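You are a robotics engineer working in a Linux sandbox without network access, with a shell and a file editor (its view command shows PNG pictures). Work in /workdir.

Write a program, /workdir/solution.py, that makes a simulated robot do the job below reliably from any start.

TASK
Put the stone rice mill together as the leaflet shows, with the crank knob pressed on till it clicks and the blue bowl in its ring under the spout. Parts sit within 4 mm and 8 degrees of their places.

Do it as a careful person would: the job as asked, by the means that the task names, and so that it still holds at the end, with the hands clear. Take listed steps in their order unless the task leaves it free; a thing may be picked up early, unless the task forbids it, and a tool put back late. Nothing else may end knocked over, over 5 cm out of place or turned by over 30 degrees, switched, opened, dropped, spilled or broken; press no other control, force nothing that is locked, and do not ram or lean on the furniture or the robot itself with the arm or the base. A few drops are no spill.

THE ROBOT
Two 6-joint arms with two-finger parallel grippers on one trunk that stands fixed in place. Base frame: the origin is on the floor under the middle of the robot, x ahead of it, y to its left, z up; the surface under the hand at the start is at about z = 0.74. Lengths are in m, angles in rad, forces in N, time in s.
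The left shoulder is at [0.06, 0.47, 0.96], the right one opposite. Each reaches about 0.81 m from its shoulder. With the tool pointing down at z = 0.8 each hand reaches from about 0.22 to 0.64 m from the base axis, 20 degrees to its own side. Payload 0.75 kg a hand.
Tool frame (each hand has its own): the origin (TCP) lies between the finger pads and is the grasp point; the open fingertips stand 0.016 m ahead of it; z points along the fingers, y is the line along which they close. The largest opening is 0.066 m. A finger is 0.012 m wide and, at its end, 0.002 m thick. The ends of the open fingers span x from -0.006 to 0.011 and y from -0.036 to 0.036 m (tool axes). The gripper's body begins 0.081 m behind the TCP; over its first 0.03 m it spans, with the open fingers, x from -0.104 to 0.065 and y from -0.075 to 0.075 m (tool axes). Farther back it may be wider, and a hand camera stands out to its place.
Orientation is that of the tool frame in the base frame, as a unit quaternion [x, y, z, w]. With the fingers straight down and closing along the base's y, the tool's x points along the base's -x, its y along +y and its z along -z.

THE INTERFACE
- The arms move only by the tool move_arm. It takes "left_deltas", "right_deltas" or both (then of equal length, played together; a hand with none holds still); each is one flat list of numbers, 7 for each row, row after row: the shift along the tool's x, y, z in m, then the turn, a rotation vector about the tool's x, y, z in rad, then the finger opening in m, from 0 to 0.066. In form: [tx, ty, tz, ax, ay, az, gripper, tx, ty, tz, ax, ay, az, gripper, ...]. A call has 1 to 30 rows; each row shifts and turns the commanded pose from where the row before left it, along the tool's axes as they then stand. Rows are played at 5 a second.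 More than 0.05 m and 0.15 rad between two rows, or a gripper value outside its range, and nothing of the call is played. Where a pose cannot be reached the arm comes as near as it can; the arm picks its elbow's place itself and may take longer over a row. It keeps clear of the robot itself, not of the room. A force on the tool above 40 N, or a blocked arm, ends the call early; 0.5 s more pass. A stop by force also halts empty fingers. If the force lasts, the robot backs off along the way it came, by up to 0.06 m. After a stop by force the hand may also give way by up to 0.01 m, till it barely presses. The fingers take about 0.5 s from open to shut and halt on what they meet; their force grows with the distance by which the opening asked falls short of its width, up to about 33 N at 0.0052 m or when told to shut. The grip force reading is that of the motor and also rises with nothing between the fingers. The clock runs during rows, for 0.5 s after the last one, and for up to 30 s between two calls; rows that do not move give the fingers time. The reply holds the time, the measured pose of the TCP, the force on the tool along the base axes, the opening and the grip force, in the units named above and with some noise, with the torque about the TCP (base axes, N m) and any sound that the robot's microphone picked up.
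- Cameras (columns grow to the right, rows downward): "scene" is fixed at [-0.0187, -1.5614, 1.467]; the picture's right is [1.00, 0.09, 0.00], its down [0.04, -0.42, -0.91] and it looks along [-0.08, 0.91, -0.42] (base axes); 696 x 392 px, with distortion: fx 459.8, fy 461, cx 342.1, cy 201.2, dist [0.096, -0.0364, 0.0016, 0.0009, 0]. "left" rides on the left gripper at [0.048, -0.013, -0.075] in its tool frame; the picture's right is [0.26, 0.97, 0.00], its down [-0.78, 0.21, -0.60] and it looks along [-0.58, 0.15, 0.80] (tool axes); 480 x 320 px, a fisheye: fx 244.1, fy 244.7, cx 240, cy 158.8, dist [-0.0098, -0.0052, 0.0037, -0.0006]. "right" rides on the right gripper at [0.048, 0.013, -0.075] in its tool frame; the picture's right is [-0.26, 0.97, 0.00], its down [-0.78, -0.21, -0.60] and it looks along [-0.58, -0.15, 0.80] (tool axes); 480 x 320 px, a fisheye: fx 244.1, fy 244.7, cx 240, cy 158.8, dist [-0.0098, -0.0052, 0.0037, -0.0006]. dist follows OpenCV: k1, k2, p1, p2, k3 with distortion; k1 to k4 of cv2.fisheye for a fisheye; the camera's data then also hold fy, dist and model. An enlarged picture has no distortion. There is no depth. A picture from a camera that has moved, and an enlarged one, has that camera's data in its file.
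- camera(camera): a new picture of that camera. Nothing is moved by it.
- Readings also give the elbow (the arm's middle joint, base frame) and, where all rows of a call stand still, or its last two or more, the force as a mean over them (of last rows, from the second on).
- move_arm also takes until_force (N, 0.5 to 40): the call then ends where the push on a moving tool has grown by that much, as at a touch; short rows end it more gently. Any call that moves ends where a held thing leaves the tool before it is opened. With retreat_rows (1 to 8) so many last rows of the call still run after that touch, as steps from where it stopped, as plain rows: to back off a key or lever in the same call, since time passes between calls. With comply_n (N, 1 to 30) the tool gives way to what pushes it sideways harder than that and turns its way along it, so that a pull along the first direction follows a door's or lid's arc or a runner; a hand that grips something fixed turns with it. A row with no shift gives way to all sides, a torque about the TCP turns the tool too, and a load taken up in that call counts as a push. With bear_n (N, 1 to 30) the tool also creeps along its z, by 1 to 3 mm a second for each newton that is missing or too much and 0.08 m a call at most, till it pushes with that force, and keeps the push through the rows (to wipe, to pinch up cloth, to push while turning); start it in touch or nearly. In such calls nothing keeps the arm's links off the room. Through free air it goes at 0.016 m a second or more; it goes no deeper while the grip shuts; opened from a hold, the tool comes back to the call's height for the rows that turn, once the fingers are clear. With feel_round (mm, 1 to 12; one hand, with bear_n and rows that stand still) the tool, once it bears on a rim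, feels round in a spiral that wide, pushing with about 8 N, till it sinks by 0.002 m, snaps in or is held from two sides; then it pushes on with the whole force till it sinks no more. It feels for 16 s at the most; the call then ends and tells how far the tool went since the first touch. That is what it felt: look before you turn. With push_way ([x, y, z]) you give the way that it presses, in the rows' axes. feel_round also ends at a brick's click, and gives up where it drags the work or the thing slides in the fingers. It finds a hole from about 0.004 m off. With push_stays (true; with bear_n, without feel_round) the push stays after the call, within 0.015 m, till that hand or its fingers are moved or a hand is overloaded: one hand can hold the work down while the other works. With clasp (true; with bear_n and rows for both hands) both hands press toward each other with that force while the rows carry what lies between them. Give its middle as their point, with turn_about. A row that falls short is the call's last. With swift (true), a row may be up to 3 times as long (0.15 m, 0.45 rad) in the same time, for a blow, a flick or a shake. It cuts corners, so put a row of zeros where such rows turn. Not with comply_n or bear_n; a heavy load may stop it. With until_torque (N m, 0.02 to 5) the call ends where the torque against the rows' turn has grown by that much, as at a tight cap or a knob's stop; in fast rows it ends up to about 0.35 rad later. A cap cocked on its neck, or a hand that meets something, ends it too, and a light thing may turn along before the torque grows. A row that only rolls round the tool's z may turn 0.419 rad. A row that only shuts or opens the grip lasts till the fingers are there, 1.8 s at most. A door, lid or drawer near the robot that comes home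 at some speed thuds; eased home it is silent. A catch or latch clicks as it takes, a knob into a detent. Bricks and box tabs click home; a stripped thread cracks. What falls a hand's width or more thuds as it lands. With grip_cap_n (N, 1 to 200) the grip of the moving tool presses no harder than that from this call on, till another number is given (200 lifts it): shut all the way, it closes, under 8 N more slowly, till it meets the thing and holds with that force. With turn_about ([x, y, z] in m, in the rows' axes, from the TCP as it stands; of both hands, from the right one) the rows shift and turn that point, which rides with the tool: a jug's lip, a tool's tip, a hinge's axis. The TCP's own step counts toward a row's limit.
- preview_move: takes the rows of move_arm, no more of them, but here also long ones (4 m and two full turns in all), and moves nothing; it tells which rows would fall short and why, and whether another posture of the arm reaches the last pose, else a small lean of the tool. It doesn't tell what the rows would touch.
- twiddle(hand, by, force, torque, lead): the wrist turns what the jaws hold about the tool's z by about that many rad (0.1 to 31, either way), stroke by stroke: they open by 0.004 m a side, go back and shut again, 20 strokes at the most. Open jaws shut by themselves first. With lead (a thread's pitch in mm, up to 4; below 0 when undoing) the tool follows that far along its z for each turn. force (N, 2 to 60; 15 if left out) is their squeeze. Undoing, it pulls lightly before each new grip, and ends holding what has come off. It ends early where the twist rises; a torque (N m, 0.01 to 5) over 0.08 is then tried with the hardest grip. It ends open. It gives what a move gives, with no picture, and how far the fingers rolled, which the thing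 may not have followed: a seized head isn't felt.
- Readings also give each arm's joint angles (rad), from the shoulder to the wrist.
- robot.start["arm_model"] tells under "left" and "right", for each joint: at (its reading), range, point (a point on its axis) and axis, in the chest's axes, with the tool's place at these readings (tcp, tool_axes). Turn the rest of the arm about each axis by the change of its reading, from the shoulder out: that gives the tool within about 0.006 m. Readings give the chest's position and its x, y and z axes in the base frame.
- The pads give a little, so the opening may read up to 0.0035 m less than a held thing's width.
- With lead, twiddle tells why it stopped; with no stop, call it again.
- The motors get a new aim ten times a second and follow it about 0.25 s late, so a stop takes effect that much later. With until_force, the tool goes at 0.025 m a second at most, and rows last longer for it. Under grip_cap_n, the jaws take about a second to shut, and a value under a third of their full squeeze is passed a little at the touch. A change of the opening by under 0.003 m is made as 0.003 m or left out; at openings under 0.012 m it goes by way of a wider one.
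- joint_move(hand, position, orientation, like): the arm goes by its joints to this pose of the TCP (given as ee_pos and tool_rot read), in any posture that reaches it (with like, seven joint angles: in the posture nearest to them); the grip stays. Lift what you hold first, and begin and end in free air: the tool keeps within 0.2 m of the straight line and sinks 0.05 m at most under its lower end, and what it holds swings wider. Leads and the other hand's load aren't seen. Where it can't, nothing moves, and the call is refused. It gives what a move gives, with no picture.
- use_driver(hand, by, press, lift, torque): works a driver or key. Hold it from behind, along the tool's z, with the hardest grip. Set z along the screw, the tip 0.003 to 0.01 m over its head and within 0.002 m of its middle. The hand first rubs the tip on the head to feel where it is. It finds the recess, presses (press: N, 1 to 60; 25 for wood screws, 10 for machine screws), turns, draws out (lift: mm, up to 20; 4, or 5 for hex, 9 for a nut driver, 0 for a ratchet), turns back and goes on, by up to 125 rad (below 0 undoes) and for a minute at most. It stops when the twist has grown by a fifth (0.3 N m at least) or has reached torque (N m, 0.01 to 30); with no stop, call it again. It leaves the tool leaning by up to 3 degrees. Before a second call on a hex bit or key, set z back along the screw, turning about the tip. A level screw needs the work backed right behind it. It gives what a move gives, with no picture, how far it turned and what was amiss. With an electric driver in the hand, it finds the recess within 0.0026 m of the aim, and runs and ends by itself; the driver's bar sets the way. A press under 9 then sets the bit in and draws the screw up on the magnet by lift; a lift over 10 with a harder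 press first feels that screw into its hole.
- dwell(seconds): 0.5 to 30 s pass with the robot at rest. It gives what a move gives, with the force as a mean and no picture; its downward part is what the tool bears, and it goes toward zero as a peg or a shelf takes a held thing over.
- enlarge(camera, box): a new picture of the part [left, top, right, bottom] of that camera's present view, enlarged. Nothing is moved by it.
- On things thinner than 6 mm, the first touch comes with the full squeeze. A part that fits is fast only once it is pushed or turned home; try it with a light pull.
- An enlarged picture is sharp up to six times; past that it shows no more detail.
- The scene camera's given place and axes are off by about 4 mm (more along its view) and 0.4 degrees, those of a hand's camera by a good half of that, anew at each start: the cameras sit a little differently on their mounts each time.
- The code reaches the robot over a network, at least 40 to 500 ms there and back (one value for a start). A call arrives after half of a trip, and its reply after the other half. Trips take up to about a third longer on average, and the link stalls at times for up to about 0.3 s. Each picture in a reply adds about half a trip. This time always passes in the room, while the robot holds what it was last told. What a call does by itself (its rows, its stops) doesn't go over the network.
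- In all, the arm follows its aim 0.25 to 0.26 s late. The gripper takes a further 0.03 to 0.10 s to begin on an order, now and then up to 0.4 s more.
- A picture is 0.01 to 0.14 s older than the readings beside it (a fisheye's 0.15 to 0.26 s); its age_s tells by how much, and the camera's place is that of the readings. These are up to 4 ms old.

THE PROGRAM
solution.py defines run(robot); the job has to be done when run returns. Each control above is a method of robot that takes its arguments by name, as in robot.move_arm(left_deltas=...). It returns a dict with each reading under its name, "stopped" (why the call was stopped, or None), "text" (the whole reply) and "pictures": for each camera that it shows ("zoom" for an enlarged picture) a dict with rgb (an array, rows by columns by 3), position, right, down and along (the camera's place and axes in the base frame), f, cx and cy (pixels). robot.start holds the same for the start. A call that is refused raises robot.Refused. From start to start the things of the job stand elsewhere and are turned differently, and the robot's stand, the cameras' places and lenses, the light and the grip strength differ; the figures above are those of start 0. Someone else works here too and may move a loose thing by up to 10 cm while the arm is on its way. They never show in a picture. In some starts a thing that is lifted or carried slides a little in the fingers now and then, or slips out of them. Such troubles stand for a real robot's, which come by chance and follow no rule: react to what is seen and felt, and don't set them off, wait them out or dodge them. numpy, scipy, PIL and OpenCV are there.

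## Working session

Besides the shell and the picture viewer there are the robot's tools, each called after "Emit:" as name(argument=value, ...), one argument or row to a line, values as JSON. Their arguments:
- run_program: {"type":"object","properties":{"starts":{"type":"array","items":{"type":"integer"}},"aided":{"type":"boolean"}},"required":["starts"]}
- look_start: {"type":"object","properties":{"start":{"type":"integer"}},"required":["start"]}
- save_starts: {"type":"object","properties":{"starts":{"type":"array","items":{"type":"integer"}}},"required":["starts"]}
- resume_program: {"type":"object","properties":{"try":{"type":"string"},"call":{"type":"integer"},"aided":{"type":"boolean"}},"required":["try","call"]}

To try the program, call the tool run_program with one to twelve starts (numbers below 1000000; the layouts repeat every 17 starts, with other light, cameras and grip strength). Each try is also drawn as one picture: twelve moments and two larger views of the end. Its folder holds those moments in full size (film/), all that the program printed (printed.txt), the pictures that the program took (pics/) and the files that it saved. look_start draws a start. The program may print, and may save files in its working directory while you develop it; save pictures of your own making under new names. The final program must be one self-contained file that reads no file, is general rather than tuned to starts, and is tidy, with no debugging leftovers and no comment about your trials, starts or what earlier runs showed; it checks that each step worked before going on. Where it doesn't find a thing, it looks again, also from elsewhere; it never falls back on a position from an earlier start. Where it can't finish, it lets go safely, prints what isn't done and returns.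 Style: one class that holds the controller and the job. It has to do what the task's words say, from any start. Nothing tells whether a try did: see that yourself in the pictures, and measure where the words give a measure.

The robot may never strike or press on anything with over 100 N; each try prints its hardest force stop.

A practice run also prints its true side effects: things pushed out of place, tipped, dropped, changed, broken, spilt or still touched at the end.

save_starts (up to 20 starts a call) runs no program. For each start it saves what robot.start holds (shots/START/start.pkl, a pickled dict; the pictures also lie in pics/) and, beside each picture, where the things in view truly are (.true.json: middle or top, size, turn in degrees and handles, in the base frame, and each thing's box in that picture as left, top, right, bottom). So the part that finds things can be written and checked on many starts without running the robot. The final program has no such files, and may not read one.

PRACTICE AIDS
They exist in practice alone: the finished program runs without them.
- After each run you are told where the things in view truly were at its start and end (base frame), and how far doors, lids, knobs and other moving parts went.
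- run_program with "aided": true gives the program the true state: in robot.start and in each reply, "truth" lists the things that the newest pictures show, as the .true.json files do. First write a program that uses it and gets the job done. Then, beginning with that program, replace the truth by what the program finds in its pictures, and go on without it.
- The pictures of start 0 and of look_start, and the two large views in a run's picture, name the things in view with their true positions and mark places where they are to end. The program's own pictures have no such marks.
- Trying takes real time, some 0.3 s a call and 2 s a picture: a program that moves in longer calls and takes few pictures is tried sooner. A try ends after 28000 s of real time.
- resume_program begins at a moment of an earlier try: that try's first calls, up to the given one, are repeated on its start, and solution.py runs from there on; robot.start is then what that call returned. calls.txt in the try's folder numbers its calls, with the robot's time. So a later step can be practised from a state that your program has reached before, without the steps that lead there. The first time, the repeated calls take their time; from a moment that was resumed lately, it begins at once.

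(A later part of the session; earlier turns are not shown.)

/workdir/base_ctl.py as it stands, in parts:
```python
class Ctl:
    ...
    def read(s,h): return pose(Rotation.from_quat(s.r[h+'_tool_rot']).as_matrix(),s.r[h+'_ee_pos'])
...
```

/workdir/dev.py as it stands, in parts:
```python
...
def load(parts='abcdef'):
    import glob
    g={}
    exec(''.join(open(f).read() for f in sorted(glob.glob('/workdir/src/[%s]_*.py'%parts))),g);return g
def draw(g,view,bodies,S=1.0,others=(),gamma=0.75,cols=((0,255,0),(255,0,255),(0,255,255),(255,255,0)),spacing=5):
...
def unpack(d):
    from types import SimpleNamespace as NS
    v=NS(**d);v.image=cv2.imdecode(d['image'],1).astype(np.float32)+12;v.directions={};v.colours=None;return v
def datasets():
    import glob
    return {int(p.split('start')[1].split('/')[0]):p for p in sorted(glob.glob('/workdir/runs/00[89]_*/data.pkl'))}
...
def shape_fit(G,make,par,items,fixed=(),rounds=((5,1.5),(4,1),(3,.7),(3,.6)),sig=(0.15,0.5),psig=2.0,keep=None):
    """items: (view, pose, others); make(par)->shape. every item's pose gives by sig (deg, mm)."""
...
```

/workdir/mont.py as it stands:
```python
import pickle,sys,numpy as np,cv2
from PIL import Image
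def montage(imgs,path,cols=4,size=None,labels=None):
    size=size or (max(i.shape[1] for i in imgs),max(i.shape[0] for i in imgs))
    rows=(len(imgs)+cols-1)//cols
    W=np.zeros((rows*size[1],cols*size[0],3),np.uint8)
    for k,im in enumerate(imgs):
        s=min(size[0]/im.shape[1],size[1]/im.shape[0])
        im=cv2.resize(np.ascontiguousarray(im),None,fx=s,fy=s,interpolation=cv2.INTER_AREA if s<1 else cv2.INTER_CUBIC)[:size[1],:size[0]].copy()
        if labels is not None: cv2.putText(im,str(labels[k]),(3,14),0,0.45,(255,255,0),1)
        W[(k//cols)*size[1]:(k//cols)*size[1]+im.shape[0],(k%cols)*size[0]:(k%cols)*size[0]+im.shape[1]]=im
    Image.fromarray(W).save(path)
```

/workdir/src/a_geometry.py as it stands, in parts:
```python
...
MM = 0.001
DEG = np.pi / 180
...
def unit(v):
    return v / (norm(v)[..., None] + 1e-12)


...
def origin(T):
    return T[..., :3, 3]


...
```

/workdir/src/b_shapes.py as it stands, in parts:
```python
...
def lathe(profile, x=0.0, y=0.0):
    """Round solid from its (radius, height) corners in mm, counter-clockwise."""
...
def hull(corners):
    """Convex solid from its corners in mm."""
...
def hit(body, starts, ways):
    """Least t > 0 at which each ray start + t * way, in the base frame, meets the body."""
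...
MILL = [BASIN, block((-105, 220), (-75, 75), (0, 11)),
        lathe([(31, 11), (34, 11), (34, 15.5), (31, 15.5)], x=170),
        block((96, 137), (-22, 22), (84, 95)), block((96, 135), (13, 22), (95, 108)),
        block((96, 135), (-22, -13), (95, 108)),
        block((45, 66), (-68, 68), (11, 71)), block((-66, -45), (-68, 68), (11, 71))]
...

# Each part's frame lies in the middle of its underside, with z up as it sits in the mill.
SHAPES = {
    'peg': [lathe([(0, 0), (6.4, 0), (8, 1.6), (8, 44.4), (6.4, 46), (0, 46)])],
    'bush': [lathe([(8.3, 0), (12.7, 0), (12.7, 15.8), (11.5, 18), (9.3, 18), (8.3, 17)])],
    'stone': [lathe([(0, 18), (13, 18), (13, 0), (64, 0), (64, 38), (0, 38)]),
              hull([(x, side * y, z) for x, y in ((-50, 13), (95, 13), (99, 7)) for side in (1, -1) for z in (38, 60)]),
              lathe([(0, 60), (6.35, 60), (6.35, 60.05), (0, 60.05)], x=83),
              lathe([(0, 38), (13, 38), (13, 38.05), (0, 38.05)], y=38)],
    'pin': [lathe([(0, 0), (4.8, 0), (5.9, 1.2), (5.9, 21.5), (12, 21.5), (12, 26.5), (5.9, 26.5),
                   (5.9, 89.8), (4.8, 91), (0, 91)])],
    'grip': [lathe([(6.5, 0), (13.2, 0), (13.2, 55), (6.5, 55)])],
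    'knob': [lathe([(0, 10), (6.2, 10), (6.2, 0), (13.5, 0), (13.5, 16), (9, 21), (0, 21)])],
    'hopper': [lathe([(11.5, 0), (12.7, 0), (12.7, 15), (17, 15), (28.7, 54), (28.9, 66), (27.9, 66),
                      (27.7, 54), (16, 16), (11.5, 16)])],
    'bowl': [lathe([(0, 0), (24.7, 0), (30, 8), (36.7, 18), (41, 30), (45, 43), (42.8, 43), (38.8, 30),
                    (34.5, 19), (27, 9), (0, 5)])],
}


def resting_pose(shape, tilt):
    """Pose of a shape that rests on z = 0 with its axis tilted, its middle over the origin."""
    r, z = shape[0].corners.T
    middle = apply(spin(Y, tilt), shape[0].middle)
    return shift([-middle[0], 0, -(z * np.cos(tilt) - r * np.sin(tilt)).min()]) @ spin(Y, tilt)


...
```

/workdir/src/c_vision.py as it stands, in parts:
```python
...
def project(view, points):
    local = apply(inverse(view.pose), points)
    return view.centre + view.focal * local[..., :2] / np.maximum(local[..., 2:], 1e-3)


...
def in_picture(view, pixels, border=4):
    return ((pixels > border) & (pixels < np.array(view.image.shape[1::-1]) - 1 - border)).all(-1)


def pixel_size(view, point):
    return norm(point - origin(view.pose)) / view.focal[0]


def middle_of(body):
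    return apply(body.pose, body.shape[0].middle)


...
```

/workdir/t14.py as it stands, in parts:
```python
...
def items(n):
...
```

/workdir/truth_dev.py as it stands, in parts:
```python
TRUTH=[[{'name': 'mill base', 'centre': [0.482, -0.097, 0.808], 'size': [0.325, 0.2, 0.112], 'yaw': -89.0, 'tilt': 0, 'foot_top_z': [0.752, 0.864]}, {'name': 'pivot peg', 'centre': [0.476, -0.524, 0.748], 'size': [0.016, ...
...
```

```bash
cd /workdir; cat src/e_planning.py src/f_job.py
```

```text
# ---------------------------------------------------------------- planning

SIGHT = unit(np.array([-0.48, 0.0, 0.88]))  # the hand camera's clearest way, between the fingers
CAMERA = np.array([0.048, 0.0, -0.075])
WIDE_OPEN = 0.066
FINGER_TIP = 16.5 * MM
FINGER_SKIN = np.r_[[(x * MM, y * MM, FINGER_TIP) for x in (-3.5, 7.5) for y in (0, 2)], skin(finger(1, 0), 9 * MM)]
BODY_SKIN = skin(GRIPPER_BODY, 22 * MM)
FOREARM_SHAPE = [block((-40, 40), (-40, 40), (-340, 40))]
WRIST_SHAPE = [block((-40, 40), (-40, 40), (-220, -150))]


def gripper_points(opening):
    one = FINGER_SKIN + opening / 2 * Y
    return np.r_[one, one * [1, -1, 1], BODY_SKIN]


def gripper_body(T, opening):
    return Record(shape=finger(1, opening) + finger(-1, opening) + GRIPPER_BODY + WRIST_SHAPE, pose=T)


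def arm_bodies(hand, T, opening):
    return [gripper_body(T, opening), Record(shape=FOREARM_SHAPE, pose=arm_frames(hand, joints(hand, T))[1])]


def clearance(hand, poses, opening, bodies, load=None, limit=0.03):
    """Room around the arm and its load at each tool pose, beyond a margin that grows up the hand."""
    points = gripper_points(opening)
    margins = np.minimum(0.07 * (FINGER_TIP - points[:, 2]), 10 * MM)
    if load is not None:
        points, margins = np.r_[points, load], np.r_[margins, np.zeros(len(load))]
    room = (distance(bodies, apply(poses, points), limit + 10 * MM) - margins).min(-1)
    elbow, wrist, tool = (origin(T) for T in arm_frames(hand, joints(hand, poses)))
    links = np.concatenate([np.linspace(elbow, wrist, 8), np.linspace(wrist, 0.7 * wrist + 0.3 * tool, 3)])
    return np.minimum(room, distance(bodies, links, limit + 0.05).min(0) - 0.05)


def strain(hand, poses):
    """Cost of the arm's posture at each pose; infinite out of reach."""
    q = joints(hand, poses)
    cost = 0.3 * abs(q[..., 3]) + 0.15 * abs(q[..., 5]) + 6 * np.maximum(0.95 - q[..., 2], 0) ** 2
    return np.where(joint_room(q) > 0, cost + 3 * np.maximum(0.25 - joint_room(q), 0), np.inf)


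def viewpoints(hand, target, options):
    """Tool poses that look at the target, for rows of (distance, bearing, elevation, roll).

    The bearing counts from the way from the shoulder to the target.
    """
    reach, bearing, elevation, roll = np.transpose(options)
    line = spin(Z, heading(target - SHOULDER[hand]) + bearing) @ spin(Y, np.pi / 2 + elevation) @ spin(Z, roll)
    return shift(target) @ line @ shift(-np.multiply.outer(reach, Z)) @ turn_onto(SIGHT, Z) @ shift(-CAMERA)


def straight(start, end, step=5 * MM):
    """Poses along a straight line, without the first."""
    motion = np.r_[rotation_vector(end @ inverse(start)), origin(end) - origin(start)]
    count = int(max(norm(motion[3:]) / step, norm(motion[:3]) / (5 * step))) + 1
    return twist(np.outer(np.arange(1, count + 1) / count, motion), origin(start)) @ start


def sweep(hand, start, end):
    """Poses along which the joints turn evenly while the tool's height changes evenly."""
    a, b = joints(hand, start), joints(hand, end)
    count = int(max(abs(b - a).max() / 0.06, norm(origin(end) - origin(start)) / 0.012)) + 1
    shares = np.arange(1, count + 1)[:, None] / count
    poses = forward(hand, a + shares * (b - a))
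    level = poses.copy()
    level[:, 2, 3] = start[2, 3] + shares[:, 0] * (end[2, 3] - start[2, 3])
    return level if joint_room(joints(hand, level)).min() > -0.1 else poses


def raised(hand, T, height, drawn_in=0.0):
    """The pose lifted to a height and drawn toward the shoulder, further if reach demands it."""
    inward = unit((SHOULDER[hand] - origin(T)) * [1, 1, 0])
    poses = shift(max(height - T[2, 3], 0) * Z + np.outer(drawn_in + np.arange(0, 0.2, 0.005), inward)) @ T
    return poses[np.argmax(joint_room(joints(hand, poses)) > 0)]


def route(hand, start, end, opening, bodies, load=None):
    """The lowest way between two tool poses that keeps clear of the bodies, or None."""
    best, best_room = None, -2 * MM
    ends = clearance(hand, np.array([start, end]), opening, bodies, load)
    floor = min(start[2, 3], end[2, 3])
    for height, drawn_in in product((0, 0.03, 0.06, 0.1, 0.14, 0.19, 0.25, 0.32), (0, 0.06, 0.14)):
        if floor + height > 1.25:
            break
        a, b = (raised(hand, T, floor + height, drawn_in) for T in (start, end))
        path = np.concatenate([straight(start, a, 0.012), sweep(hand, a, b), straight(b, end, 0.012)])
        if joint_room(joints(hand, path)).min() < min(joint_room(joints(hand, start)), 0) - 0.1:
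            continue
        near_ends = [room - 1 * MM + 0.15 * norm(origin(path) - origin(T)) for room, T in zip(ends, (start, end))]
        room = (clearance(hand, path, opening, bodies, load) - np.minimum(np.minimum(*near_ends), 0.018)).min()
        if room > 0:
            return path
        if room > best_room:
            best, best_room = path, room
    return best


# ----------------------------------------------------------------- the job

class Setback(Exception):
    """A step did not work out; it may be tried again."""


class MillAssembler:
    """Controls both arms and does the job."""

    def __init__(self, robot):
        self.robot = robot
        self.readings = dict(robot.start)
        self.lens = {hand: robot.start['pictures'][hand] for hand in HANDS}
        self.mount, self.bias = {}, dict.fromkeys(HANDS, 0.0)
        for hand in HANDS:  # the cameras' places are the reference; the tools' readings lie a little off it
            read, camera = self.read_pose(hand), self.told_pose(self.lens[hand])
            self.mount[hand] = shift(MOUNT[hand]) @ turn(rotation_vector(inverse(read) @ camera))
            self.bias[hand] = apply(read, MOUNT[hand]) - origin(camera)
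        self.aim = {hand: self.read_pose(hand) for hand in HANDS}
        self.opening = dict.fromkeys(HANDS, WIDE_OPEN)
        self.errors = {hand: np.zeros(12) for hand in HANDS}  # six of the joints, six of the camera's mount
        self.white = {hand: np.ones(3) for hand in HANDS}
        self.table = Record(shape=[block((150, 1000), (-1000, 1000), (-40, 0))], pose=shift(0.74 * Z))
        self.mill = Record(shape=MILL, pose=None)
        self.fixtures = []
        self.parts = {}
        self.held = {hand: None for hand in HANDS}

    # ---- readings

    def read_pose(self, hand):
        rotation = Rotation.from_quat(self.readings[hand + '_tool_rot']).as_rotvec()
        return shift(np.array(self.readings[hand + '_ee_pos']) - self.bias[hand]) @ turn(rotation)

    @staticmethod
    def told_pose(picture):
        axes = Rotation.from_matrix(np.c_[picture['right'], picture['down'], picture['along']])
        return shift(picture['position']) @ turn(axes.as_rotvec())

    def corrected(self, hand, T, sign=1):
        """The true tool pose for one as read or, with sign -1, the other way round."""
        return forward(hand, joints(hand, T) + sign * self.errors[hand][:6])

    def tool(self, hand):
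        return self.corrected(hand, self.read_pose(hand))

    def camera_on(self, hand, tool):
        return tool @ self.mount[hand] @ twist(self.errors[hand][6:], np.zeros(3))

    def width(self, hand):
        return self.readings[hand + '_gripper_width']

    # ---- moving

    def play(self, hand, poses, **options):
        """Sends the hand through the true poses, one row each; gives the reason of a stop."""
        aims = self.corrected(hand, np.array(poses), -1)
        for first in range(0, len(aims), 30):
            rows = []
            for aim in aims[first:first + 30]:
                step = inverse(self.aim[hand]) @ aim
                motion = np.r_[origin(step), rotation_vector(step)]
                motion /= max(1, norm(motion[:3]) / 0.049, norm(motion[3:]) / 0.148)
                self.aim[hand] = self.aim[hand] @ shift(motion[:3]) @ turn(motion[3:])
                rows += [*motion.tolist(), self.opening[hand]]
            self.readings.update(self.robot.move_arm(**{hand + '_deltas': rows}, **options))
            if self.readings['stopped']:
                self.aim[hand] = self.read_pose(hand)
                return self.readings['stopped']
        return None

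    def aimed(self, hand):
        return self.corrected(hand, self.aim[hand])

    def follow(self, hand, path, speed=0.03, rest=1):
        """Goes along a dense path at up to speed metres a row, easing in and out."""
        path = np.concatenate([[self.aimed(hand)], path])
        steps = inverse(path[:-1]) @ path[1:]
        effort = np.maximum(norm(origin(steps)) / speed, norm(rotation_vector(steps)) / min(4 * speed, 0.12))
        marks = np.r_[0, np.cumsum(effort + 1e-9)]
        count = int(marks[-1] + 1.5) + 1
        pace = np.minimum(np.minimum(np.arange(1, count + 1), np.arange(count, 0, -1)) / 2.5, 1)
        places = np.interp(np.cumsum(pace) / pace.sum() * marks[-1], marks, np.arange(len(path)))
        index = np.minimum(places.astype(int), len(steps) - 1)
        shares = (places - index)[:, None]
        poses = path[index] @ shift(shares * origin(steps[index])) @ turn(shares * rotation_vector(steps[index]))
        stopped = self.play(hand, [*poses, *[path[-1]] * rest])
        if stopped:
            raise Setback(f'the {hand} arm was stopped: {stopped}')

    def obstacles(self, hand, without=()):
        """Everything that the hand has to keep clear of."""
        bodies = [self.table, self.mill, *self.fixtures, *self.parts.values()]
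        skipped = [*without, *self.held.values()]
        bodies = [body for body in bodies if body.pose is not None and not any(body is s for s in skipped)]
        return bodies + arm_bodies(other(hand), self.tool(other(hand)), self.width(other(hand)))

    def travel(self, hand, goal, speed=0.04):
        part = self.held[hand]
        load = apply(part.in_hand, part.skin) if part else None
        path = route(hand, self.aimed(hand), goal, self.width(hand), self.obstacles(hand), load)
        if path is None:
            raise Setback(f'the {hand} arm has no clear way')
        self.follow(hand, path, speed)

    def park(self, hand):
        """Draws the arm back to its own side."""
        side = np.sign(SHOULDER[hand][1])
        goal = shift([0.31, 0.42 * side, 1.08]) @ spin(Z, -0.2 * side) @ spin(Y, np.pi)
        if norm(origin(self.aimed(hand)) - origin(goal)) > 0.02:
            self.travel(hand, goal)
            aim = self.aim[hand]
            try:
                self.readings.update(self.robot.joint_move(
                    hand=hand, position=origin(aim).tolist(), like=self.readings[hand + '_joint angles'],
                    orientation=Rotation.from_matrix(aim[:3, :3]).as_quat().tolist()))
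            except self.robot.Refused:
                pass

    # ---- looking

    def look(self, hand, point, size):
        """An enlarged picture around the point, about size metres across there."""
        lens = self.lens[hand]
        local = apply(inverse(self.camera_on(hand, self.tool(hand))), point)
        middle = np.array([lens['cx'], lens['cy']]) + lens['f'] * angle_between(local, Z) * unit(local[:2])
        half = np.clip(lens['f'] * np.arctan(size / 2 / norm(local)), 36, 155)
        middle = np.clip(middle, half, np.array(lens['rgb'].shape[1::-1]) - half)
        box = np.r_[middle - half, middle + half].round().astype(int).tolist()
        picture = self.robot.enlarge(camera=hand, box=box)['pictures']['zoom']
        read = self.told_pose(picture) @ inverse(self.mount[hand])
        tool = self.corrected(hand, read)
        fingers = Record(shape=finger(1, self.width(hand)) + finger(-1, self.width(hand)), pose=tool)
        return Record(hand=hand, read=read, tool=tool, pose=self.camera_on(hand, tool), directions={}, colours=None,
                      focal=np.array([picture['f'], picture.get('fy', picture['f'])]),
                      centre=np.array([picture['cx'], picture['cy']]), white=self.white[hand],
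                      image=cv2.GaussianBlur(picture['rgb'].astype(np.float32) + 12, (0, 0), 0.7),
                      blockers=[fingers, *arm_bodies(other(hand), self.tool(other(hand)), self.width(other(hand)))])

    def go_to_see(self, hand, target, options):
        """Moves to the first viewpoint that is within reach and clear; tells whether there was one."""
        poses = viewpoints(hand, target, np.array(options, float) * [1, DEG, DEG, DEG])
        poses = poses[strain(hand, poses) < 2]
        poses = poses[clearance(hand, poses, self.width(hand), self.obstacles(hand)) > 0.025]
        for T in poses[:3]:
            try:
                self.travel(hand, T)
                return True
            except Setback:
                pass
        return False

    # ---- calibrating

    def find_mill(self, hand):
        """Looks for the mill base all over the table, from one place after another."""
        for y, bearing in ((0.05, 0), (-0.15, 15), (0.25, -15), (-0.3, -15), (0.4, 15)):
            target = np.array([0.52, y, 0.86])
            if self.go_to_see(hand, target, [(d, bearing, e, 0) for e in (55, 45, 35) for d in (0.38, 0.42, 0.46)]):
                mill = spot_mill(self.look(hand, target, 0.7), self.table.pose[2, 3] + 12 * MM)
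                if mill.match > 0.5:
                    self.mill.pose = shift(origin(mill.pose) * [1, 1, 0] + (self.table.pose[2, 3] + 12 * MM) * Z) \
                        @ spin(Z, heading(mill.pose[:3, 0]))
                    return
        raise Setback('the mill base was not found')

    def calibrate(self):
        """Learns the errors of the joints and camera mounts from views of the mill base."""
        sightings = []
        self.park('right')
        self.find_mill('left')
        for hand in HANDS:
            self.park(other(hand))
            stations = [(0, 50, 0), (35, 40, 35), (30, 65, -35), (-10, 30, -40), (-35, 45, 30), (-30, 65, -30),
                        (0, 28, 0), (0, 68, 40), (15, 50, 0), (-15, 55, 10), (20, 32, -15), (-20, 35, 15)]
            count = 0
            for i, (bearing, elevation, roll) in enumerate(stations):
                target = apply(self.mill.pose, [0.02, 0, 0.1])
                options = [(d, bearing * k, elevation * k + 35 * (1 - k), roll)
                           for k in (1, 0.75, 0.5, 0.25) for d in ((0.26, 0.3, 0.35, 0.4), (0.34, 0.4, 0.46))[i % 2]]
                if count < 8 and self.go_to_see(hand, target, options):
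                    view = self.look(hand, target, 0.36)
                    mill = sight_mill(view, self.mill.pose, 0.04 if count > 1 else 0.16)
                    if mill.match > 0.5:
                        sightings.append((view, inverse(view.pose) @ mill.pose))
                        self.solve_errors(sightings)
                        count += 1
            if count < 5:
                raise Setback(f'the {hand} arm could not be calibrated')
            self.white[hand] = np.median([bed_colour(*s) for s in sightings if s[0].hand == hand], axis=0)
        self.table.pose = shift((self.mill.pose[2, 3] - 12 * MM) * Z)

    def solve_errors(self, sightings):
        """Sets the arms' errors and the mill's place to what explains the sightings best."""
        expected = np.r_[[3 * DEG] * 6, [0.3 * DEG] * 3, 2 * MM, 2 * MM, 4 * MM]
        height = self.table.pose[2, 3] + 12 * MM
        by_hand = {hand: [(view.read, seen) for view, seen in sightings if view.hand == hand] for hand in HANDS}

        def misfit(x):
            self.errors = {'left': x[:12], 'right': x[12:24]}
            self.mill.pose = shift(x[24:27]) @ spin(Z, x[27])
            terms = [x[:12] / expected, x[12:24] / expected, [(x[26] - height) / (2 * MM)]]
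            for hand, pairs in by_hand.items():
                if pairs:
                    read, seen = np.swapaxes(pairs, 0, 1)
                    error = inverse(self.mill.pose) @ self.camera_on(hand, self.corrected(hand, read)) @ seen
                    terms += [rotation_vector(error).ravel() / (0.25 * DEG),
                              (apply(error, 0.1 * Z) - 0.1 * Z).ravel() / (0.6 * MM)]
            return np.concatenate(terms)

        guess = np.r_[self.errors['left'], self.errors['right'], origin(self.mill.pose), heading(self.mill.pose[:3, 0])]
        misfit(least_squares(misfit, guess, loss='soft_l1', x_scale=0.01, max_nfev=25).x)
```

```bash
cd /workdir; cat dev.py hooks.py exp4.py; head -c 1500 truth_dev.py; echo; cat t13.py; cat t11.py | head -60
```

```text
import sys,pickle,numpy as np,cv2
sys.path.insert(0,'/workdir')
from mont import montage
np.set_printoptions(precision=2,suppress=True,linewidth=170)
def load(parts='abcdef'):
    import glob
    g={}
    exec(''.join(open(f).read() for f in sorted(glob.glob('/workdir/src/[%s]_*.py'%parts))),g);return g
def draw(g,view,bodies,S=1.0,others=(),gamma=0.75,cols=((0,255,0),(255,0,255),(0,255,255),(255,255,0)),spacing=5):
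    img=np.clip(255*(np.clip(view.image-12,0,255)/255.)**gamma,0,255).astype(np.uint8)
    img=cv2.resize(img,None,fx=S,fy=S,interpolation=cv2.INTER_CUBIC)
    for k,b in enumerate(bodies):
        P,_=g['outline'](b,view,[o for o in (*bodies,*others) if o is not b],spacing)
        for p in g['project'](view,P):
            x,y=int(round((p[0]+.5)*S-.5)),int(round((p[1]+.5)*S-.5))
            if 0<=x<img.shape[1]-1 and 0<=y<img.shape[0]-1: img[y:y+(2 if S>1.2 else 1),x:x+(2 if S>1.2 else 1)]=cols[k%len(cols)]
    return img
def unpack(d):
    from types import SimpleNamespace as NS
    v=NS(**d);v.image=cv2.imdecode(d['image'],1).astype(np.float32)+12;v.directions={};v.colours=None;return v
def datasets():
    import glob
    return {int(p.split('start')[1].split('/')[0]):p for p in sorted(glob.glob('/workdir/runs/00[89]_*/data.pkl'))}
def truth(start):
    from truth_dev import TRUTH
    return {t['name']:t for t in TRUTH[start%17]}
def shape_fit(G,make,par,items,fixed=(),rounds=((5,1.5),(4,1),(3,.7),(3,.6)),sig=(0.15,0.5),psig=2.0,keep=None):
    """items: (view, pose, others); make(par)->shape. every item's pose gives by sig (deg, mm)."""
    from types import SimpleNamespace as NS
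    par=dict(par);keys=[k for k in par if k not in fixed];n=len(keys);P0=[T for _,T,_ in items];xp=np.zeros((len(items),6));g=NS(**G)
    pr=np.diag(1/np.r_[[sig[0]*g.DEG]*3,[sig[1]*g.MM]*3]**2)
    def raw(p,v,T,step):
        pcs=[pc for s in make(p) for pc in g.solid_rim(s,g.apply(g.inverse(T),g.origin(v.pose)),step)];P,Tn,N=(g.rotate(T,np.concatenate(c)) for c in zip(*pcs));return P+g.origin(T),Tn,N
    for L,s in rounds:
        data=[]
        for (v,T0,oth),x in zip(items,xp):
            c=g.apply(T0,make(par)[0].middle);T=g.twist(x,c)@T0;step=5.013*g.pixel_size(v,c);P,Tn,N=raw(par,v,T,step);ok=g.in_picture(v,g.project(v,P));eye=g.origin(v.pose)
            for b in(NS(shape=make(par),pose=T),*oth,*v.blockers): Q=P+3e-4*N;ok&=g.hit(b,Q,eye-Q)>1
            if keep: ok&=keep(g.apply(g.inverse(T),P))
            if ok.sum()<3: data.append(None);continue
            uv=g.project(v,P[ok]);nr=g.unit(g.project(v,P[ok]+1e-4*Tn[ok])-uv)[:,::-1]*[1,-1];Js=np.zeros((ok.sum(),n))
            for j,k in enumerate(keys):
                for d in(1e-4,-1e-4):
                    P2=raw({**par,k:par[k]+d},v,T,step)[0]
                    if len(P2)==len(P): Js[:,j]=((g.project(v,P2[ok])-uv)*nr).sum(1)/d;break
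            Js[abs(Js)>50]=0
            Jp=np.stack([((g.project(v,g.apply(g.twist(np.eye(6)[k]*1e-5,c),P[ok]))-uv)*nr).sum(1)/1e-5 for k in range(6)],1)
            data.append((Js,Jp,*g.nearby_edges(v,uv,nr,L)))
        xs=np.zeros(n);dp=0*xp
        for it in range(10):
            S=np.eye(n)/psig**2;gg=np.zeros(n);K=[];ws=[]
            for d,x,x0 in zip(data,dp,xp):
                if d is None: K.append(None);continue
                Js,Jp,off,st=d;l=np.minimum(st/.08,1)**2*np.exp(-.5*((off-(Js@xs+Jp@x)[:,None])/s)**2);t=l.sum(1)+1e-9;y=(l*off).sum(1)/t;w=t/(t+.08);ws.append(w.mean());w=w/(2*s)**2
                Hi=np.linalg.inv(Jp.T@(Jp*w[:,None])+pr);C=Js.T@(Jp*w[:,None]);gp=Jp.T@(w*y)-pr@x0;S+=Js.T@(Js*w[:,None])-C@Hi@C.T;gg+=Js.T@(w*y)-C@Hi@gp;K.append((Hi,C,gp))
            xs=np.linalg.solve(S,gg);dp=np.array([np.zeros(6) if k is None else k[0]@(k[2]-k[1].T@xs) for k in K])
        for j,k in enumerate(keys): par[k]+=xs[j]
        xp=xp+dp
    print('fit',round(np.mean(ws),2),' '.join('%s=%.2f(%.2f)'%(k,par[k],s) for k,s in zip(keys,np.sqrt(np.diag(np.linalg.inv(S))))))
    return par,[g.twist(x,g.apply(T0,make(par)[0].middle))@T0 for x,T0 in zip(xp,P0)]


# ======================= DEV HOOKS =======================
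import pickle, time as _time, traceback
_log=open('log.txt','w')
def LOG(*a):
    with np.printoptions(precision=2,suppress=True,linewidth=200): print(*a,file=_log,flush=True)
def pack(v):
    d=dict(vars(v));d['image']=cv2.imencode('.png',np.clip(v.image-12+.5,0,255).astype(np.uint8))[1];d['directions']={};d['colours']=None;return d
def run(robot):
    m=MillAssembler(robot);V=[]
    look0=m.look
    def look(*a):
        v=look0(*a);V.append(v);v.tag='';return v
    m.look=look
    sm=sight_mill
    def sm2(*a):
        t=_time.time();r=sm(*a);LOG('sight',a[0].hand,round(r.match,2),r.seen,origin(r.pose),round(_time.time()-t,1));return r
    globals()['sight_mill']=sm2
    try:
        t=_time.time();m.calibrate();LOG('calib',_time.time()-t,m.readings['time'],origin(m.mill.pose)*1e3,heading(m.mill.pose[:3,0])/DEG,m.white)
        for h in HANDS: LOG(h,m.errors[h][:9]/DEG,m.errors[h][9:]/MM)
        for v in V: v.tool=m.corrected(v.hand,v.read);v.pose=m.camera_on(v.hand,v.tool);v.blockers[0].pose=v.tool;v.white=m.white[v.hand];v.tag='calib'
        truth={t['name']:t for t in TRUTH[robot_layout(robot)]}
        for h in ('right','left'):
            m.park(other(h));s=np.sign(SHOULDER[h][1]);y0=m.mill.pose[1,3]
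            for x,y in ((0.36,0.1),(0.6,0.25),(0.6,0.45),(0.36,0.38)):
                tg=np.array([x,y0+s*y,0.76])
                ok=m.go_to_see(h,tg,[(d,0,e,0) for e in (65,55,45,35) for d in (0.36,0.42)])
                LOG('survey',h,tg,ok)
                if not ok: continue
                v=m.look(h,tg,0.5);v.tag='survey'
                for n,t in truth.items():
                    c=np.array(t['centre'])
                    if n in('mill base','mill board'): continue
                    if in_picture(v,project(v,c),20) and min(hit(b,c,(origin(v.pose)-c)[None])[0] for b in (m.mill,*v.blockers))>1 and norm(c-tg)<0.2:
                        w=m.look(h,c,max(t['size'])*1.5+0.03);w.tag=n
    except Exception: LOG(traceback.format_exc())
    pickle.dump(dict(views=[pack(v) for v in V],mill=m.mill.pose,errors=m.errors),open('data.pkl','wb'))
def robot_layout(robot):
    p=np.array(robot.start['left_ee_pos']+robot.start['right_ee_pos'])
    return int(np.argmin([norm(p-np.array(s)) for s in STARTS]))
TRUTH=[[{'name': 'mill base', 'centre': [0.482, -0.097, 0.808], 'size': [0.325, 0.2, 0.112], 'yaw': -89.0, 'tilt': 0, 'foot_top_z': [0.752, 0.864]}, {'name': 'pivot peg', 'centre': [0.476, -0.524, 0.748], 'size': [0.016, 0.016, 0.046], 'yaw': -7.0, 'tilt': 90, 'foot_top_z': [0.737, 0.759]}, {'name': 'bronze bush', 'centre': [0.401, -0.327, 0.761], 'size': [0.025, 0.025, 0.018], 'yaw': -45.0, 'tilt': 0, 'foot_top_z': [0.752, 0.77]}, {'name': 'top stone', 'centre': [0.43, 0.173, 0.782], 'size': [0.163, 0.128, 0.06], 'yaw': 87.0, 'tilt': 0, 'foot_top_z': [0.752, 0.812]}, {'name': 'crank pin', 'centre': [0.274, -0.318, 0.797], 'size': [0.024, 0.024, 0.091], 'yaw': 160.0, 'tilt': 0, 'foot_top_z': [0.752, 0.843]}, {'name': 'crank grip', 'centre': [0.323, 0.091, 0.779], 'size':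 [0.026, 0.026, 0.055], 'yaw': -126.0, 'tilt': 0, 'foot_top_z': [0.752, 0.807]}, {'name': 'rice hopper', 'centre': [0.516, -0.376, 0.785], 'size': [0.058, 0.058, 0.066], 'yaw': 49.0, 'tilt': 0, 'foot_top_z': [0.752, 0.818]}, {'name': 'small blue bowl', 'centre': [0.304, -0.102, 0.773], 'size': [0.09, 0.09, 0.043], 'yaw': -178.0, 'tilt': 0, 'foot_top_z': [0.752, 0.795]}, {'name': 'crank knob', 'centre': [0.311, 0.319, 0.762], 'size': [0.027, 0.027, 0.021], 'yaw': 133.0, 'tilt': 0, 'foot_top_z': [0.752, 0.773]}, {'name': 'mill board', 'centre': [0.441, -0.071, 0.753], 'size': [0.84, 0.36, 0.026], 'yaw': -89.0, 'tilt': 0, 'foot_top_z': [0.74, 0.766]}], [{'name': 'mill base', 'centre': [0.487, -0.098, 0.808], 'siz
from dev import *
import time
G=load('abcde');globals().update(G);BD=pickle.load(open('boards.pkl','rb'));lab=pickle.load(open('labels.pkl','rb'))
from t11 import NAMES
P={n:new_part(n,c,t,None,e) for n,c,t,e in(('stone',['rosewood','grey'],[0],0),('bowl',['blue','grey'],[0],0),('peg',['rosewood'],[0,90],1),('bush',['bronze'],[0,90,180],0),('pin',['bamboo'],[0,95.4],0),('grip',['red'],[0,90],1),('knob',['rosewood'],[0,90,180],0),('hopper',['grey'],[0,73.5,180],0))}
ims=[];L=[]
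for s,path in datasets().items():
    if s not in map(int,sys.argv[1:]): continue
    D=pickle.load(open(path,'rb'));mill=Record(shape=MILL,pose=D['mill']);board=Record(shape=BOARD,pose=BD[s]);z=D['mill'][2,3]
    B={n:Record(shape=SHAPES[n],pose=T) for n,T in lab[s].items()}
    def levels(at):
        return [h for h in(z,z-.012) if (lambda p:(distance([board],p[None]*[1,1,0]+(z-.005)*Z,.02)[0]<.004) if h==z else (np.maximum(*(abs(apply(inverse(board.pose),p)[:2])-[.42,.18]))>-.004))(at(h))]
    txt=''
    for n,part in P.items():
        r=[]
        for d in D['views']:
            if d['tag']!='survey': continue
            v=unpack(d);known=[mill]+[B[k] for k in('stone','bowl') if k!=n]
            sp=[p for p in colour_spots(v,part,known,z) if (abs(apply(inverse(board.pose),on_level(v,p,z+.02))[:2]-[0,.02])<[.54,.28]).all()]
            ok=[norm(p-project(v,middle_of(B[n])))*pixel_size(v,middle_of(B[n]))/part.shape[0].radius for p in sp]
            r.append(''.join('T' if o<.8 else '.' for o in ok))
        txt+='\n  %-7s'%n+'|'.join(r).ljust(50)
        for d in [d for d in D['views'] if d['tag']==NAMES[n] and s<17][:2]:
            v=unpack(d);t=time.time();b=identify(part,v,middle_of(B[n])+[.004,-.003,0],[mill],levels)
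            txt+=' %.2f e%.0f a%.0f (%.1fs)'%(b.score,norm(middle_of(b)-middle_of(B[n]))*1e3,angle_between(b.pose[:3,2],B[n].pose[:3,2])/DEG,time.time()-t)
            if b.score<.45 or norm(middle_of(b)-middle_of(B[n]))>.004: ims.append(draw(G,v,[b],spacing=3));L.append('%d %s %.2f'%(s,n,b.score))
            if n in('peg','knob'): txt+=' [x %.2f]'%identify(P['peg' if n=='knob' else 'knob'],v,middle_of(B[n]),[mill],levels).score
    print(s,txt,flush=True)
if ims: montage(ims[:18],'/tmp/a%s.png'%sys.argv[1],6,(260,260),L)
from dev import *
G=load('abcde');globals().update(G)
NAMES={'peg':'pivot peg','bush':'bronze bush','stone':'top stone','pin':'crank pin','grip':'crank grip','knob':'crank knob','hopper':'rice hopper','bowl':'small blue bowl'}
H=dict(peg=46,bush=18,stone=60,pin=91,grip=55,knob=21,hopper=66,bowl=43)
def true_pose(s,n,mill):
    tr=truth(s);t=tr[NAMES[n]];m=tr['mill base'];T0=shift([*m['centre'][:2],0.752])@spin(Z,m['yaw']*DEG)@shift([-0.0575,0,0])
    R=spin(Z,t['yaw']*DEG)@spin(X,t['tilt']*DEG if t['tilt']>5 else 0)
    return shift(origin(mill)-origin(T0))@shift(t['centre'])@R@shift([-0.0175*(n=='stone'),0,-H[n]*MM/2])
if __name__=='__main__':
  out={};ims=[];lab=[]
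  for s,path in datasets().items():
    D=pickle.load(open(path,'rb'));V=[unpack(d) for d in D['views'] if d['tag']!='calib'];mill=Record(shape=MILL,pose=D['mill'])
    B={n:Record(shape=SHAPES[n],pose=true_pose(s,n,D['mill'])) for n in NAMES};txt=''
    for n,b in B.items():
        vs=[v for v in V if in_picture(v,project(v,middle_of(b)),10) and v.focal[0]<1000][:5]
        if not vs: txt+=' %s -'%n;continue
        o=[mill]+[x for x in B.values() if x is not b];T0=b.pose
        search(b,vs,shift(grid(span(5*MM,MM),span(5*MM,MM),[0])),o)
        fit([(b,slack([0,0,2*DEG],[2*MM,2*MM,1*MM]))],vs,o)
        txt+=' %s %.2f %s'%(n,b.match,((origin(b.pose)-origin(T0))*1e3).round().astype(int))
        if s in(4,5,15) and n in('hopper','bush','knob','pin'):
            v=max(vs,key=lambda v:len(outline(b,v,o)[0]));ims.append(draw(G,v,[b],others=o,spacing=3));lab.append(s)
    print(s,txt);out[s]={n:b.pose for n,b in B.items()}
  pickle.dump(out,open('labels.pkl','wb'));montage(ims,'/tmp/a.png',4,(380,380),lab)
```

View /workdir/start0/pics/000_scene.png

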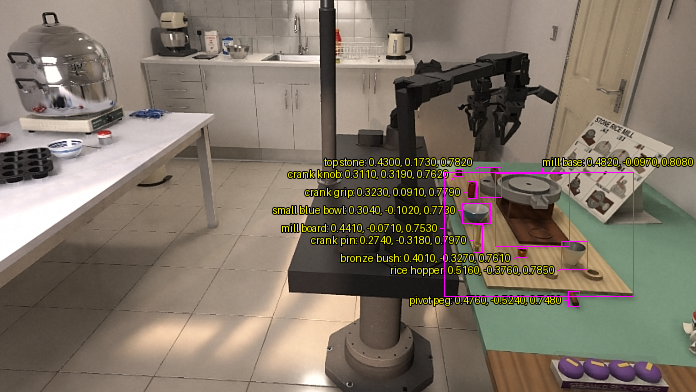

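```bash
cd /workdir; python3 - <<'E'
from truth_dev import TRUTH
for i,L in enumerate(TRUTH):
    print(i,' '.join('%s(%d,%d%s)'%(t['name'].split()[-1][:4],t['centre'][0]*1000,t['centre'][1]*1000,(' y%d'%t['yaw'] if t['name'] in('mill base','top stone','mill board') or t['tilt']>5 else '')+(' t%d'%t['tilt'] if t['tilt']>5 else '')) for t in L))
E
ls runs | head -30; ls runs/009_start4 runs/009_start4/pics | head -20
```

```text
0 base(482,-97 y-89) peg(476,-524 y-7 t90) bush(401,-327) ston(430,173 y87) pin(274,-318) grip(323,91) hopp(516,-376) bowl(304,-102) knob(311,319) boar(441,-71 y-89)
1 base(487,-98 y-91) peg(289,-532 y-174 t90) bush(455,-376) ston(498,247 y74) pin(268,-451) grip(380,110) hopp(605,-324) bowl(309,-52) knob(358,279) boar(448,-70 y-91)
2 base(525,74 y-164) peg(562,-365 y178 t90) bush(478,-249) ston(657,380 y63) pin(363,-300) grip(497,267) hopp(698,-180) bowl(396,-168) knob(490,457) boar(551,78 y-90)
3 base(534,-90 y-92) peg(491,-275) bush(401,-402) ston(499,164 y-11) pin(429,-295) grip(351,154) hopp(578,-344) bowl(342,-172) knob(332,227) boar(495,-61 y-92)
4 base(492,74 y-91) peg(366,-223) bush(299,-254) ston(546,342 y-83) pin(376,-279) grip(322,176) hopp(659,-240 y86 t73) bowl(323,-1) knob(303,113) boar(452,103 y-91)
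5 base(540,-31 y-89) peg(374,-383) bush(444,-448 y0 t90) ston(587,281 y-32) pin(429,-240) grip(355,255) hopp(560,-368) bowl(339,-65) knob(327,128) boar(500,-4 y-89)
6 base(533,54 y-89) peg(349,104) bush(543,-186) ston(562,378 y-98) pin(417,-325) grip(423,376) hopp(692,-184) bowl(337,5) knob(429,435) boar(492,80 y-89)
7 base(586,6 y-93) peg(389,-240) bush(588,-386) ston(638,265 y167) pin(422,-387) grip(460,185) hopp(663,-260) bowl(393,-101) knob(472,358) boar(548,36 y-93)
8 base(541,-149 y-90) peg(544,-527) bush(511,-342) ston(503,164 y101) pin(331,-367) grip(354,-29) hopp(645,-484) bowl(326,-270) knob(350,220) boar(501,-122 y-90)
9 base(559,139 y-3) peg(390,-274 y-1 t90) bush(399,-123) ston(543,427 y165) pin(586,-233) grip(398,361) hopp(633,-141) bowl(315,-118) knob(316,256) boar(484,181 y-89)
10 base(491,-99 y-90) peg(492,-459) bush(402,-388) ston(497,211 y45) pin(453,-391) grip(295,57) hopp(663,-427 y-92 t74) bowl(309,-217) knob(284,227) boar(451,-72 y-90)
11 base(492,-187 y-88) peg(244,-352 y-76 t90) bush(493,-471) ston(483,109 y-70) pin(395,-490) grip(318,107) hopp(658,-275) bowl(475,-569) knob(286,240) boar(452,-160 y-88)
12 base(544,-107 y-90) peg(521,-371) bush(394,-113) ston(579,213 y-34) pin(327,-363) grip(424,116) hopp(677,-343) bowl(353,-250) knob(437,241) boar(504,-79 y-90)
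13 base(541,1 y-90) peg(377,-421 y-175 t90) bush(460,-361) ston(507,321 y-76) pin(469,-293) grip(406,192) hopp(701,-304) bowl(324,50) knob(328,380) boar(501,28 y-90)
14 base(591,1 y-90) peg(395,-364) bush(391,-126) ston(612,316 y-75) pin(568,-230) grip(488,213) hopp(729,-290) bowl(393,-22) knob(460,341) boar(551,28 y-90)
15 base(496,222 y-89) peg(294,-199 y-179 t90) bush(354,-58) ston(538,520 y-128) pin(295,72) grip(391,505) hopp(578,6) bowl(325,195) knob(236,298 y-32 t180) boar(456,248 y-89)
16 base(546,-73 y-89) peg(538,-348) bush(492,-304) ston(566,244 y-28) pin(366,-412) grip(417,216) hopp(715,-294) bowl(371,-274) knob(403,332) boar(506,-47 y-89)
002_start0
003_start0
004_start0
005_start0
005_start4
006_start0
007_start0
008_start0
009_start10
009_start15
009_start2
009_start23
009_start24
009_start28
009_start30
009_start4
009_start5
009_start9
runs/009_start4:
calls.txt
data.pkl
film
film.png
log.txt
pics
printed.txt
solution.py

runs/009_start4/pics:
000_left.json
000_left.png
000_right.json
000_right.png
000_scene.json
000_scene.png
005_zoom.json
005_zoom.png
008_zoom.json
```

```bash
cd /workdir; python3 - <<'E'
import re
s=open('src/b_shapes.py').read()
a=s.index("# Each part's frame lies");
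s=s[:a]+'''# Each part's frame lies in the middle of its underside, with z up as it sits in the mill.
SHAPES = {
    'peg': [lathe([(0, 0), (6.4, 0), (8, 1.6), (8, 44.4), (6.4, 46), (0, 46)])],
    'bush': [lathe([(9.3, 0), (12.85, 0), (12.85, 15.8), (11.8, 18), (9.3, 18), (8.35, 16.8), (8.35, 1.2)])],
    'stone': [lathe([(0, 18), (13, 18), (13, 0), (64, 0), (64, 38), (0, 38)]),
              hull([(x, side * y, z) for x, y in ((-50, 13), (95, 13), (99, 7)) for side in (1, -1) for z in (38, 60)]),
              lathe([(0, 60), (6.35, 60), (6.35, 60.05), (0, 60.05)], x=83),
              lathe([(0, 38), (13, 38), (13, 38.05), (0, 38.05)], y=38)],
    'pin': [lathe([(0, 0), (4.8, 0), (6, 1.2), (6, 22), (11.9, 22), (11.9, 27), (5.9, 27), (5.9, 91), (0, 91)])],
    'grip': [lathe([(7.35, 0), (13.4, 0), (13.4, 55), (7.35, 55), (6.6, 54), (6.6, 1)])],
    'knob': [lathe([(0, 10), (6.25, 10), (6.25, 0), (13.5, 0), (13.5, 16), (9, 21), (0, 21)])],
    'hopper': [lathe([(11.5, 0), (12.4, 0), (12.4, 16), (17.1, 16), (29.1, 56), (29.1, 66), (28, 66), (28, 56),
                      (16, 17), (11.5, 16.5)])],
    'bowl': [lathe([(0, 0), (24.7, 0), (30, 8), (36.7, 18), (41, 30), (45.3, 42.5), (42.5, 42.5), (38.8, 30),
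                    (34.5, 19), (27, 9), (0, 5)])],
}
'''+s[s.index("\n\ndef resting_pose"):]
open('src/b_shapes.py','w').write(s)
E
cat > t15.py <<'E'
from dev import *
G=load('abcde');globals().update(G);lab=pickle.load(open('labels.pkl','rb'))
ims=[];L=[]
for s,path in datasets().items():
    if s not in (0,2,4,5,9,10,15): continue
    D=pickle.load(open(path,'rb'));V=[unpack(d) for d in D['views']]
    for n in sys.argv[1:]:
        b=Record(shape=SHAPES[n],pose=lab[s][n]);c=middle_of(b);best=[]
        for v in V:
            if in_picture(v,project(v,c),50) and min(hit(o,c,(origin(v.pose)-c)[None])[0] for o in (Record(shape=MILL,pose=D['mill']),*v.blockers))>1:
                e=np.arcsin(unit(origin(v.pose)-c)[2])/DEG;best.append((e+pixel_size(v,c)/MM*40,e,v))
        best.sort(key=lambda x:x[0])
        for _,e,v in best[:1]:
            p=project(v,c).astype(int);r=int(b.shape[0].radius*1.15/pixel_size(v,c));S=2
            im=draw(G,v,[b],S=S,spacing=6,gamma=.6);ims.append(im[max(0,(p[1]-r)*S):(p[1]+r)*S,max(0,(p[0]-r)*S):(p[0]+r)*S]);L.append('%d e%.0f'%(s,e))
montage(ims,'/tmp/a.png',4,(400,400),L)
E
OMP_NUM_THREADS=1 python3 t15.py bowl
```

```text
(no output)
```

View /tmp/a.png

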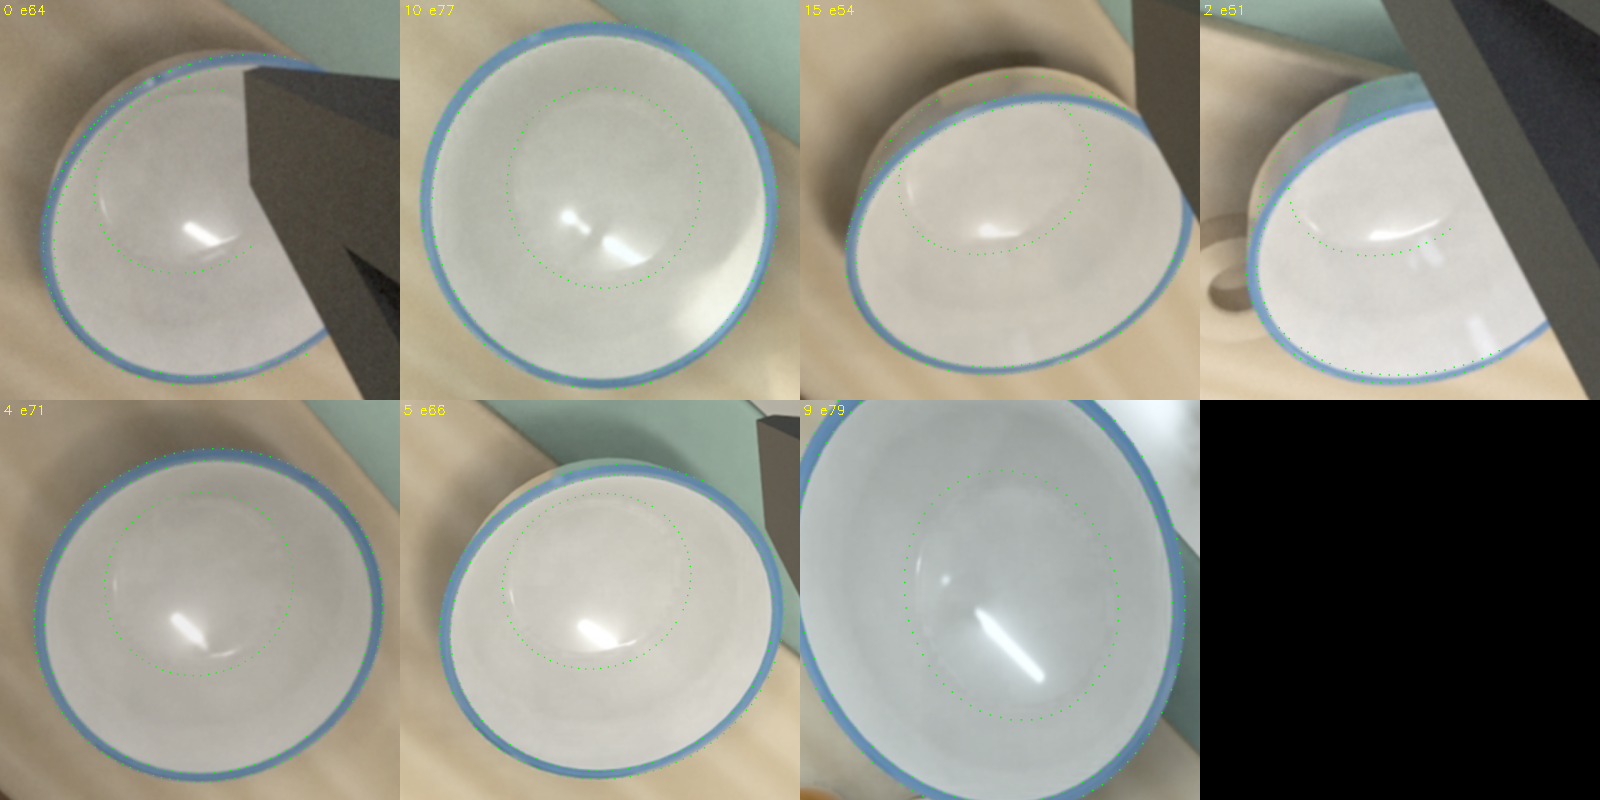

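```bash
cd /workdir; cat > t15.py <<'E'
from dev import *
G=load('abcde');globals().update(G);lab=pickle.load(open('labels.pkl','rb'))
def make(p): return [lathe([(0,0),(p['a'],0),(p['b'],7),(p['c'],14),(p['d'],23),(p['e'],33),(p['R'],p['H']),(p['r'],p['H']),(p['e']-2.8,33),(p['d']-2.9,23),(p['c']-3.3,15),(p['b']-4,9),(20,6),(0,5)])]
par=dict(a=25,b=32,c=38,d=42,e=44.3,R=45.3,r=42.5,H=42.5)
items=[]
for s,path in datasets().items():
    D=pickle.load(open(path,'rb'));V=[unpack(d) for d in D['views']];mill=Record(shape=MILL,pose=D['mill'])
    b=Record(shape=make(par),pose=lab[s]['bowl']);c=middle_of(b);k=0
    for v in V:
        e=np.arcsin(unit(origin(v.pose)-c)[2])/DEG
        if in_picture(v,project(v,c),10) and min(hit(o,c,(origin(v.pose)-c)[None])[0] for o in (mill,*v.blockers))>1 and e<62:
            items.append((v,b.pose,[mill]));v.e=e
items.sort(key=lambda i:i[0].e);items=items[:40];print([int(i[0].e) for i in items])
par,T=shape_fit(G,make,par,items,fixed=['H'],sig=(.2,1))
ims=[];L=[]
for (v,_,o),t in list(zip(items,T))[:12]:
    b=Record(shape=make(par),pose=t);c=middle_of(b);p=project(v,c).astype(int);r=int(b.shape[0].radius*1.15/pixel_size(v,c));S=3
    im=draw(G,v,[b],S=S,spacing=4,gamma=.6,others=o);ims.append(im[max(0,(p[1]-r)*S):(p[1]+r)*S,max(0,(p[0]-r)*S):(p[0]+r)*S]);L.append('e%.0f'%v.e)
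montage(ims,'/tmp/a.png',4,(320,320),L)
E
OMP_NUM_THREADS=1 python3 t15.py
```

```text
[24, 24, 25, 28, 31, 31, 38, 38, 39, 40, 42, 43, 44, 44, 46, 47, 48, 50, 50, 51, 51, 52, 52, 53, 53, 53, 53, 53, 53, 53, 53, 54, 54, 55, 56, 57, 58, 59, 60]
fit 0.85 a=25.54(0.30) b=30.90(0.26) c=36.31(0.08) d=41.02(0.07) e=42.73(0.09) R=45.08(0.05) r=42.37(0.04)
```

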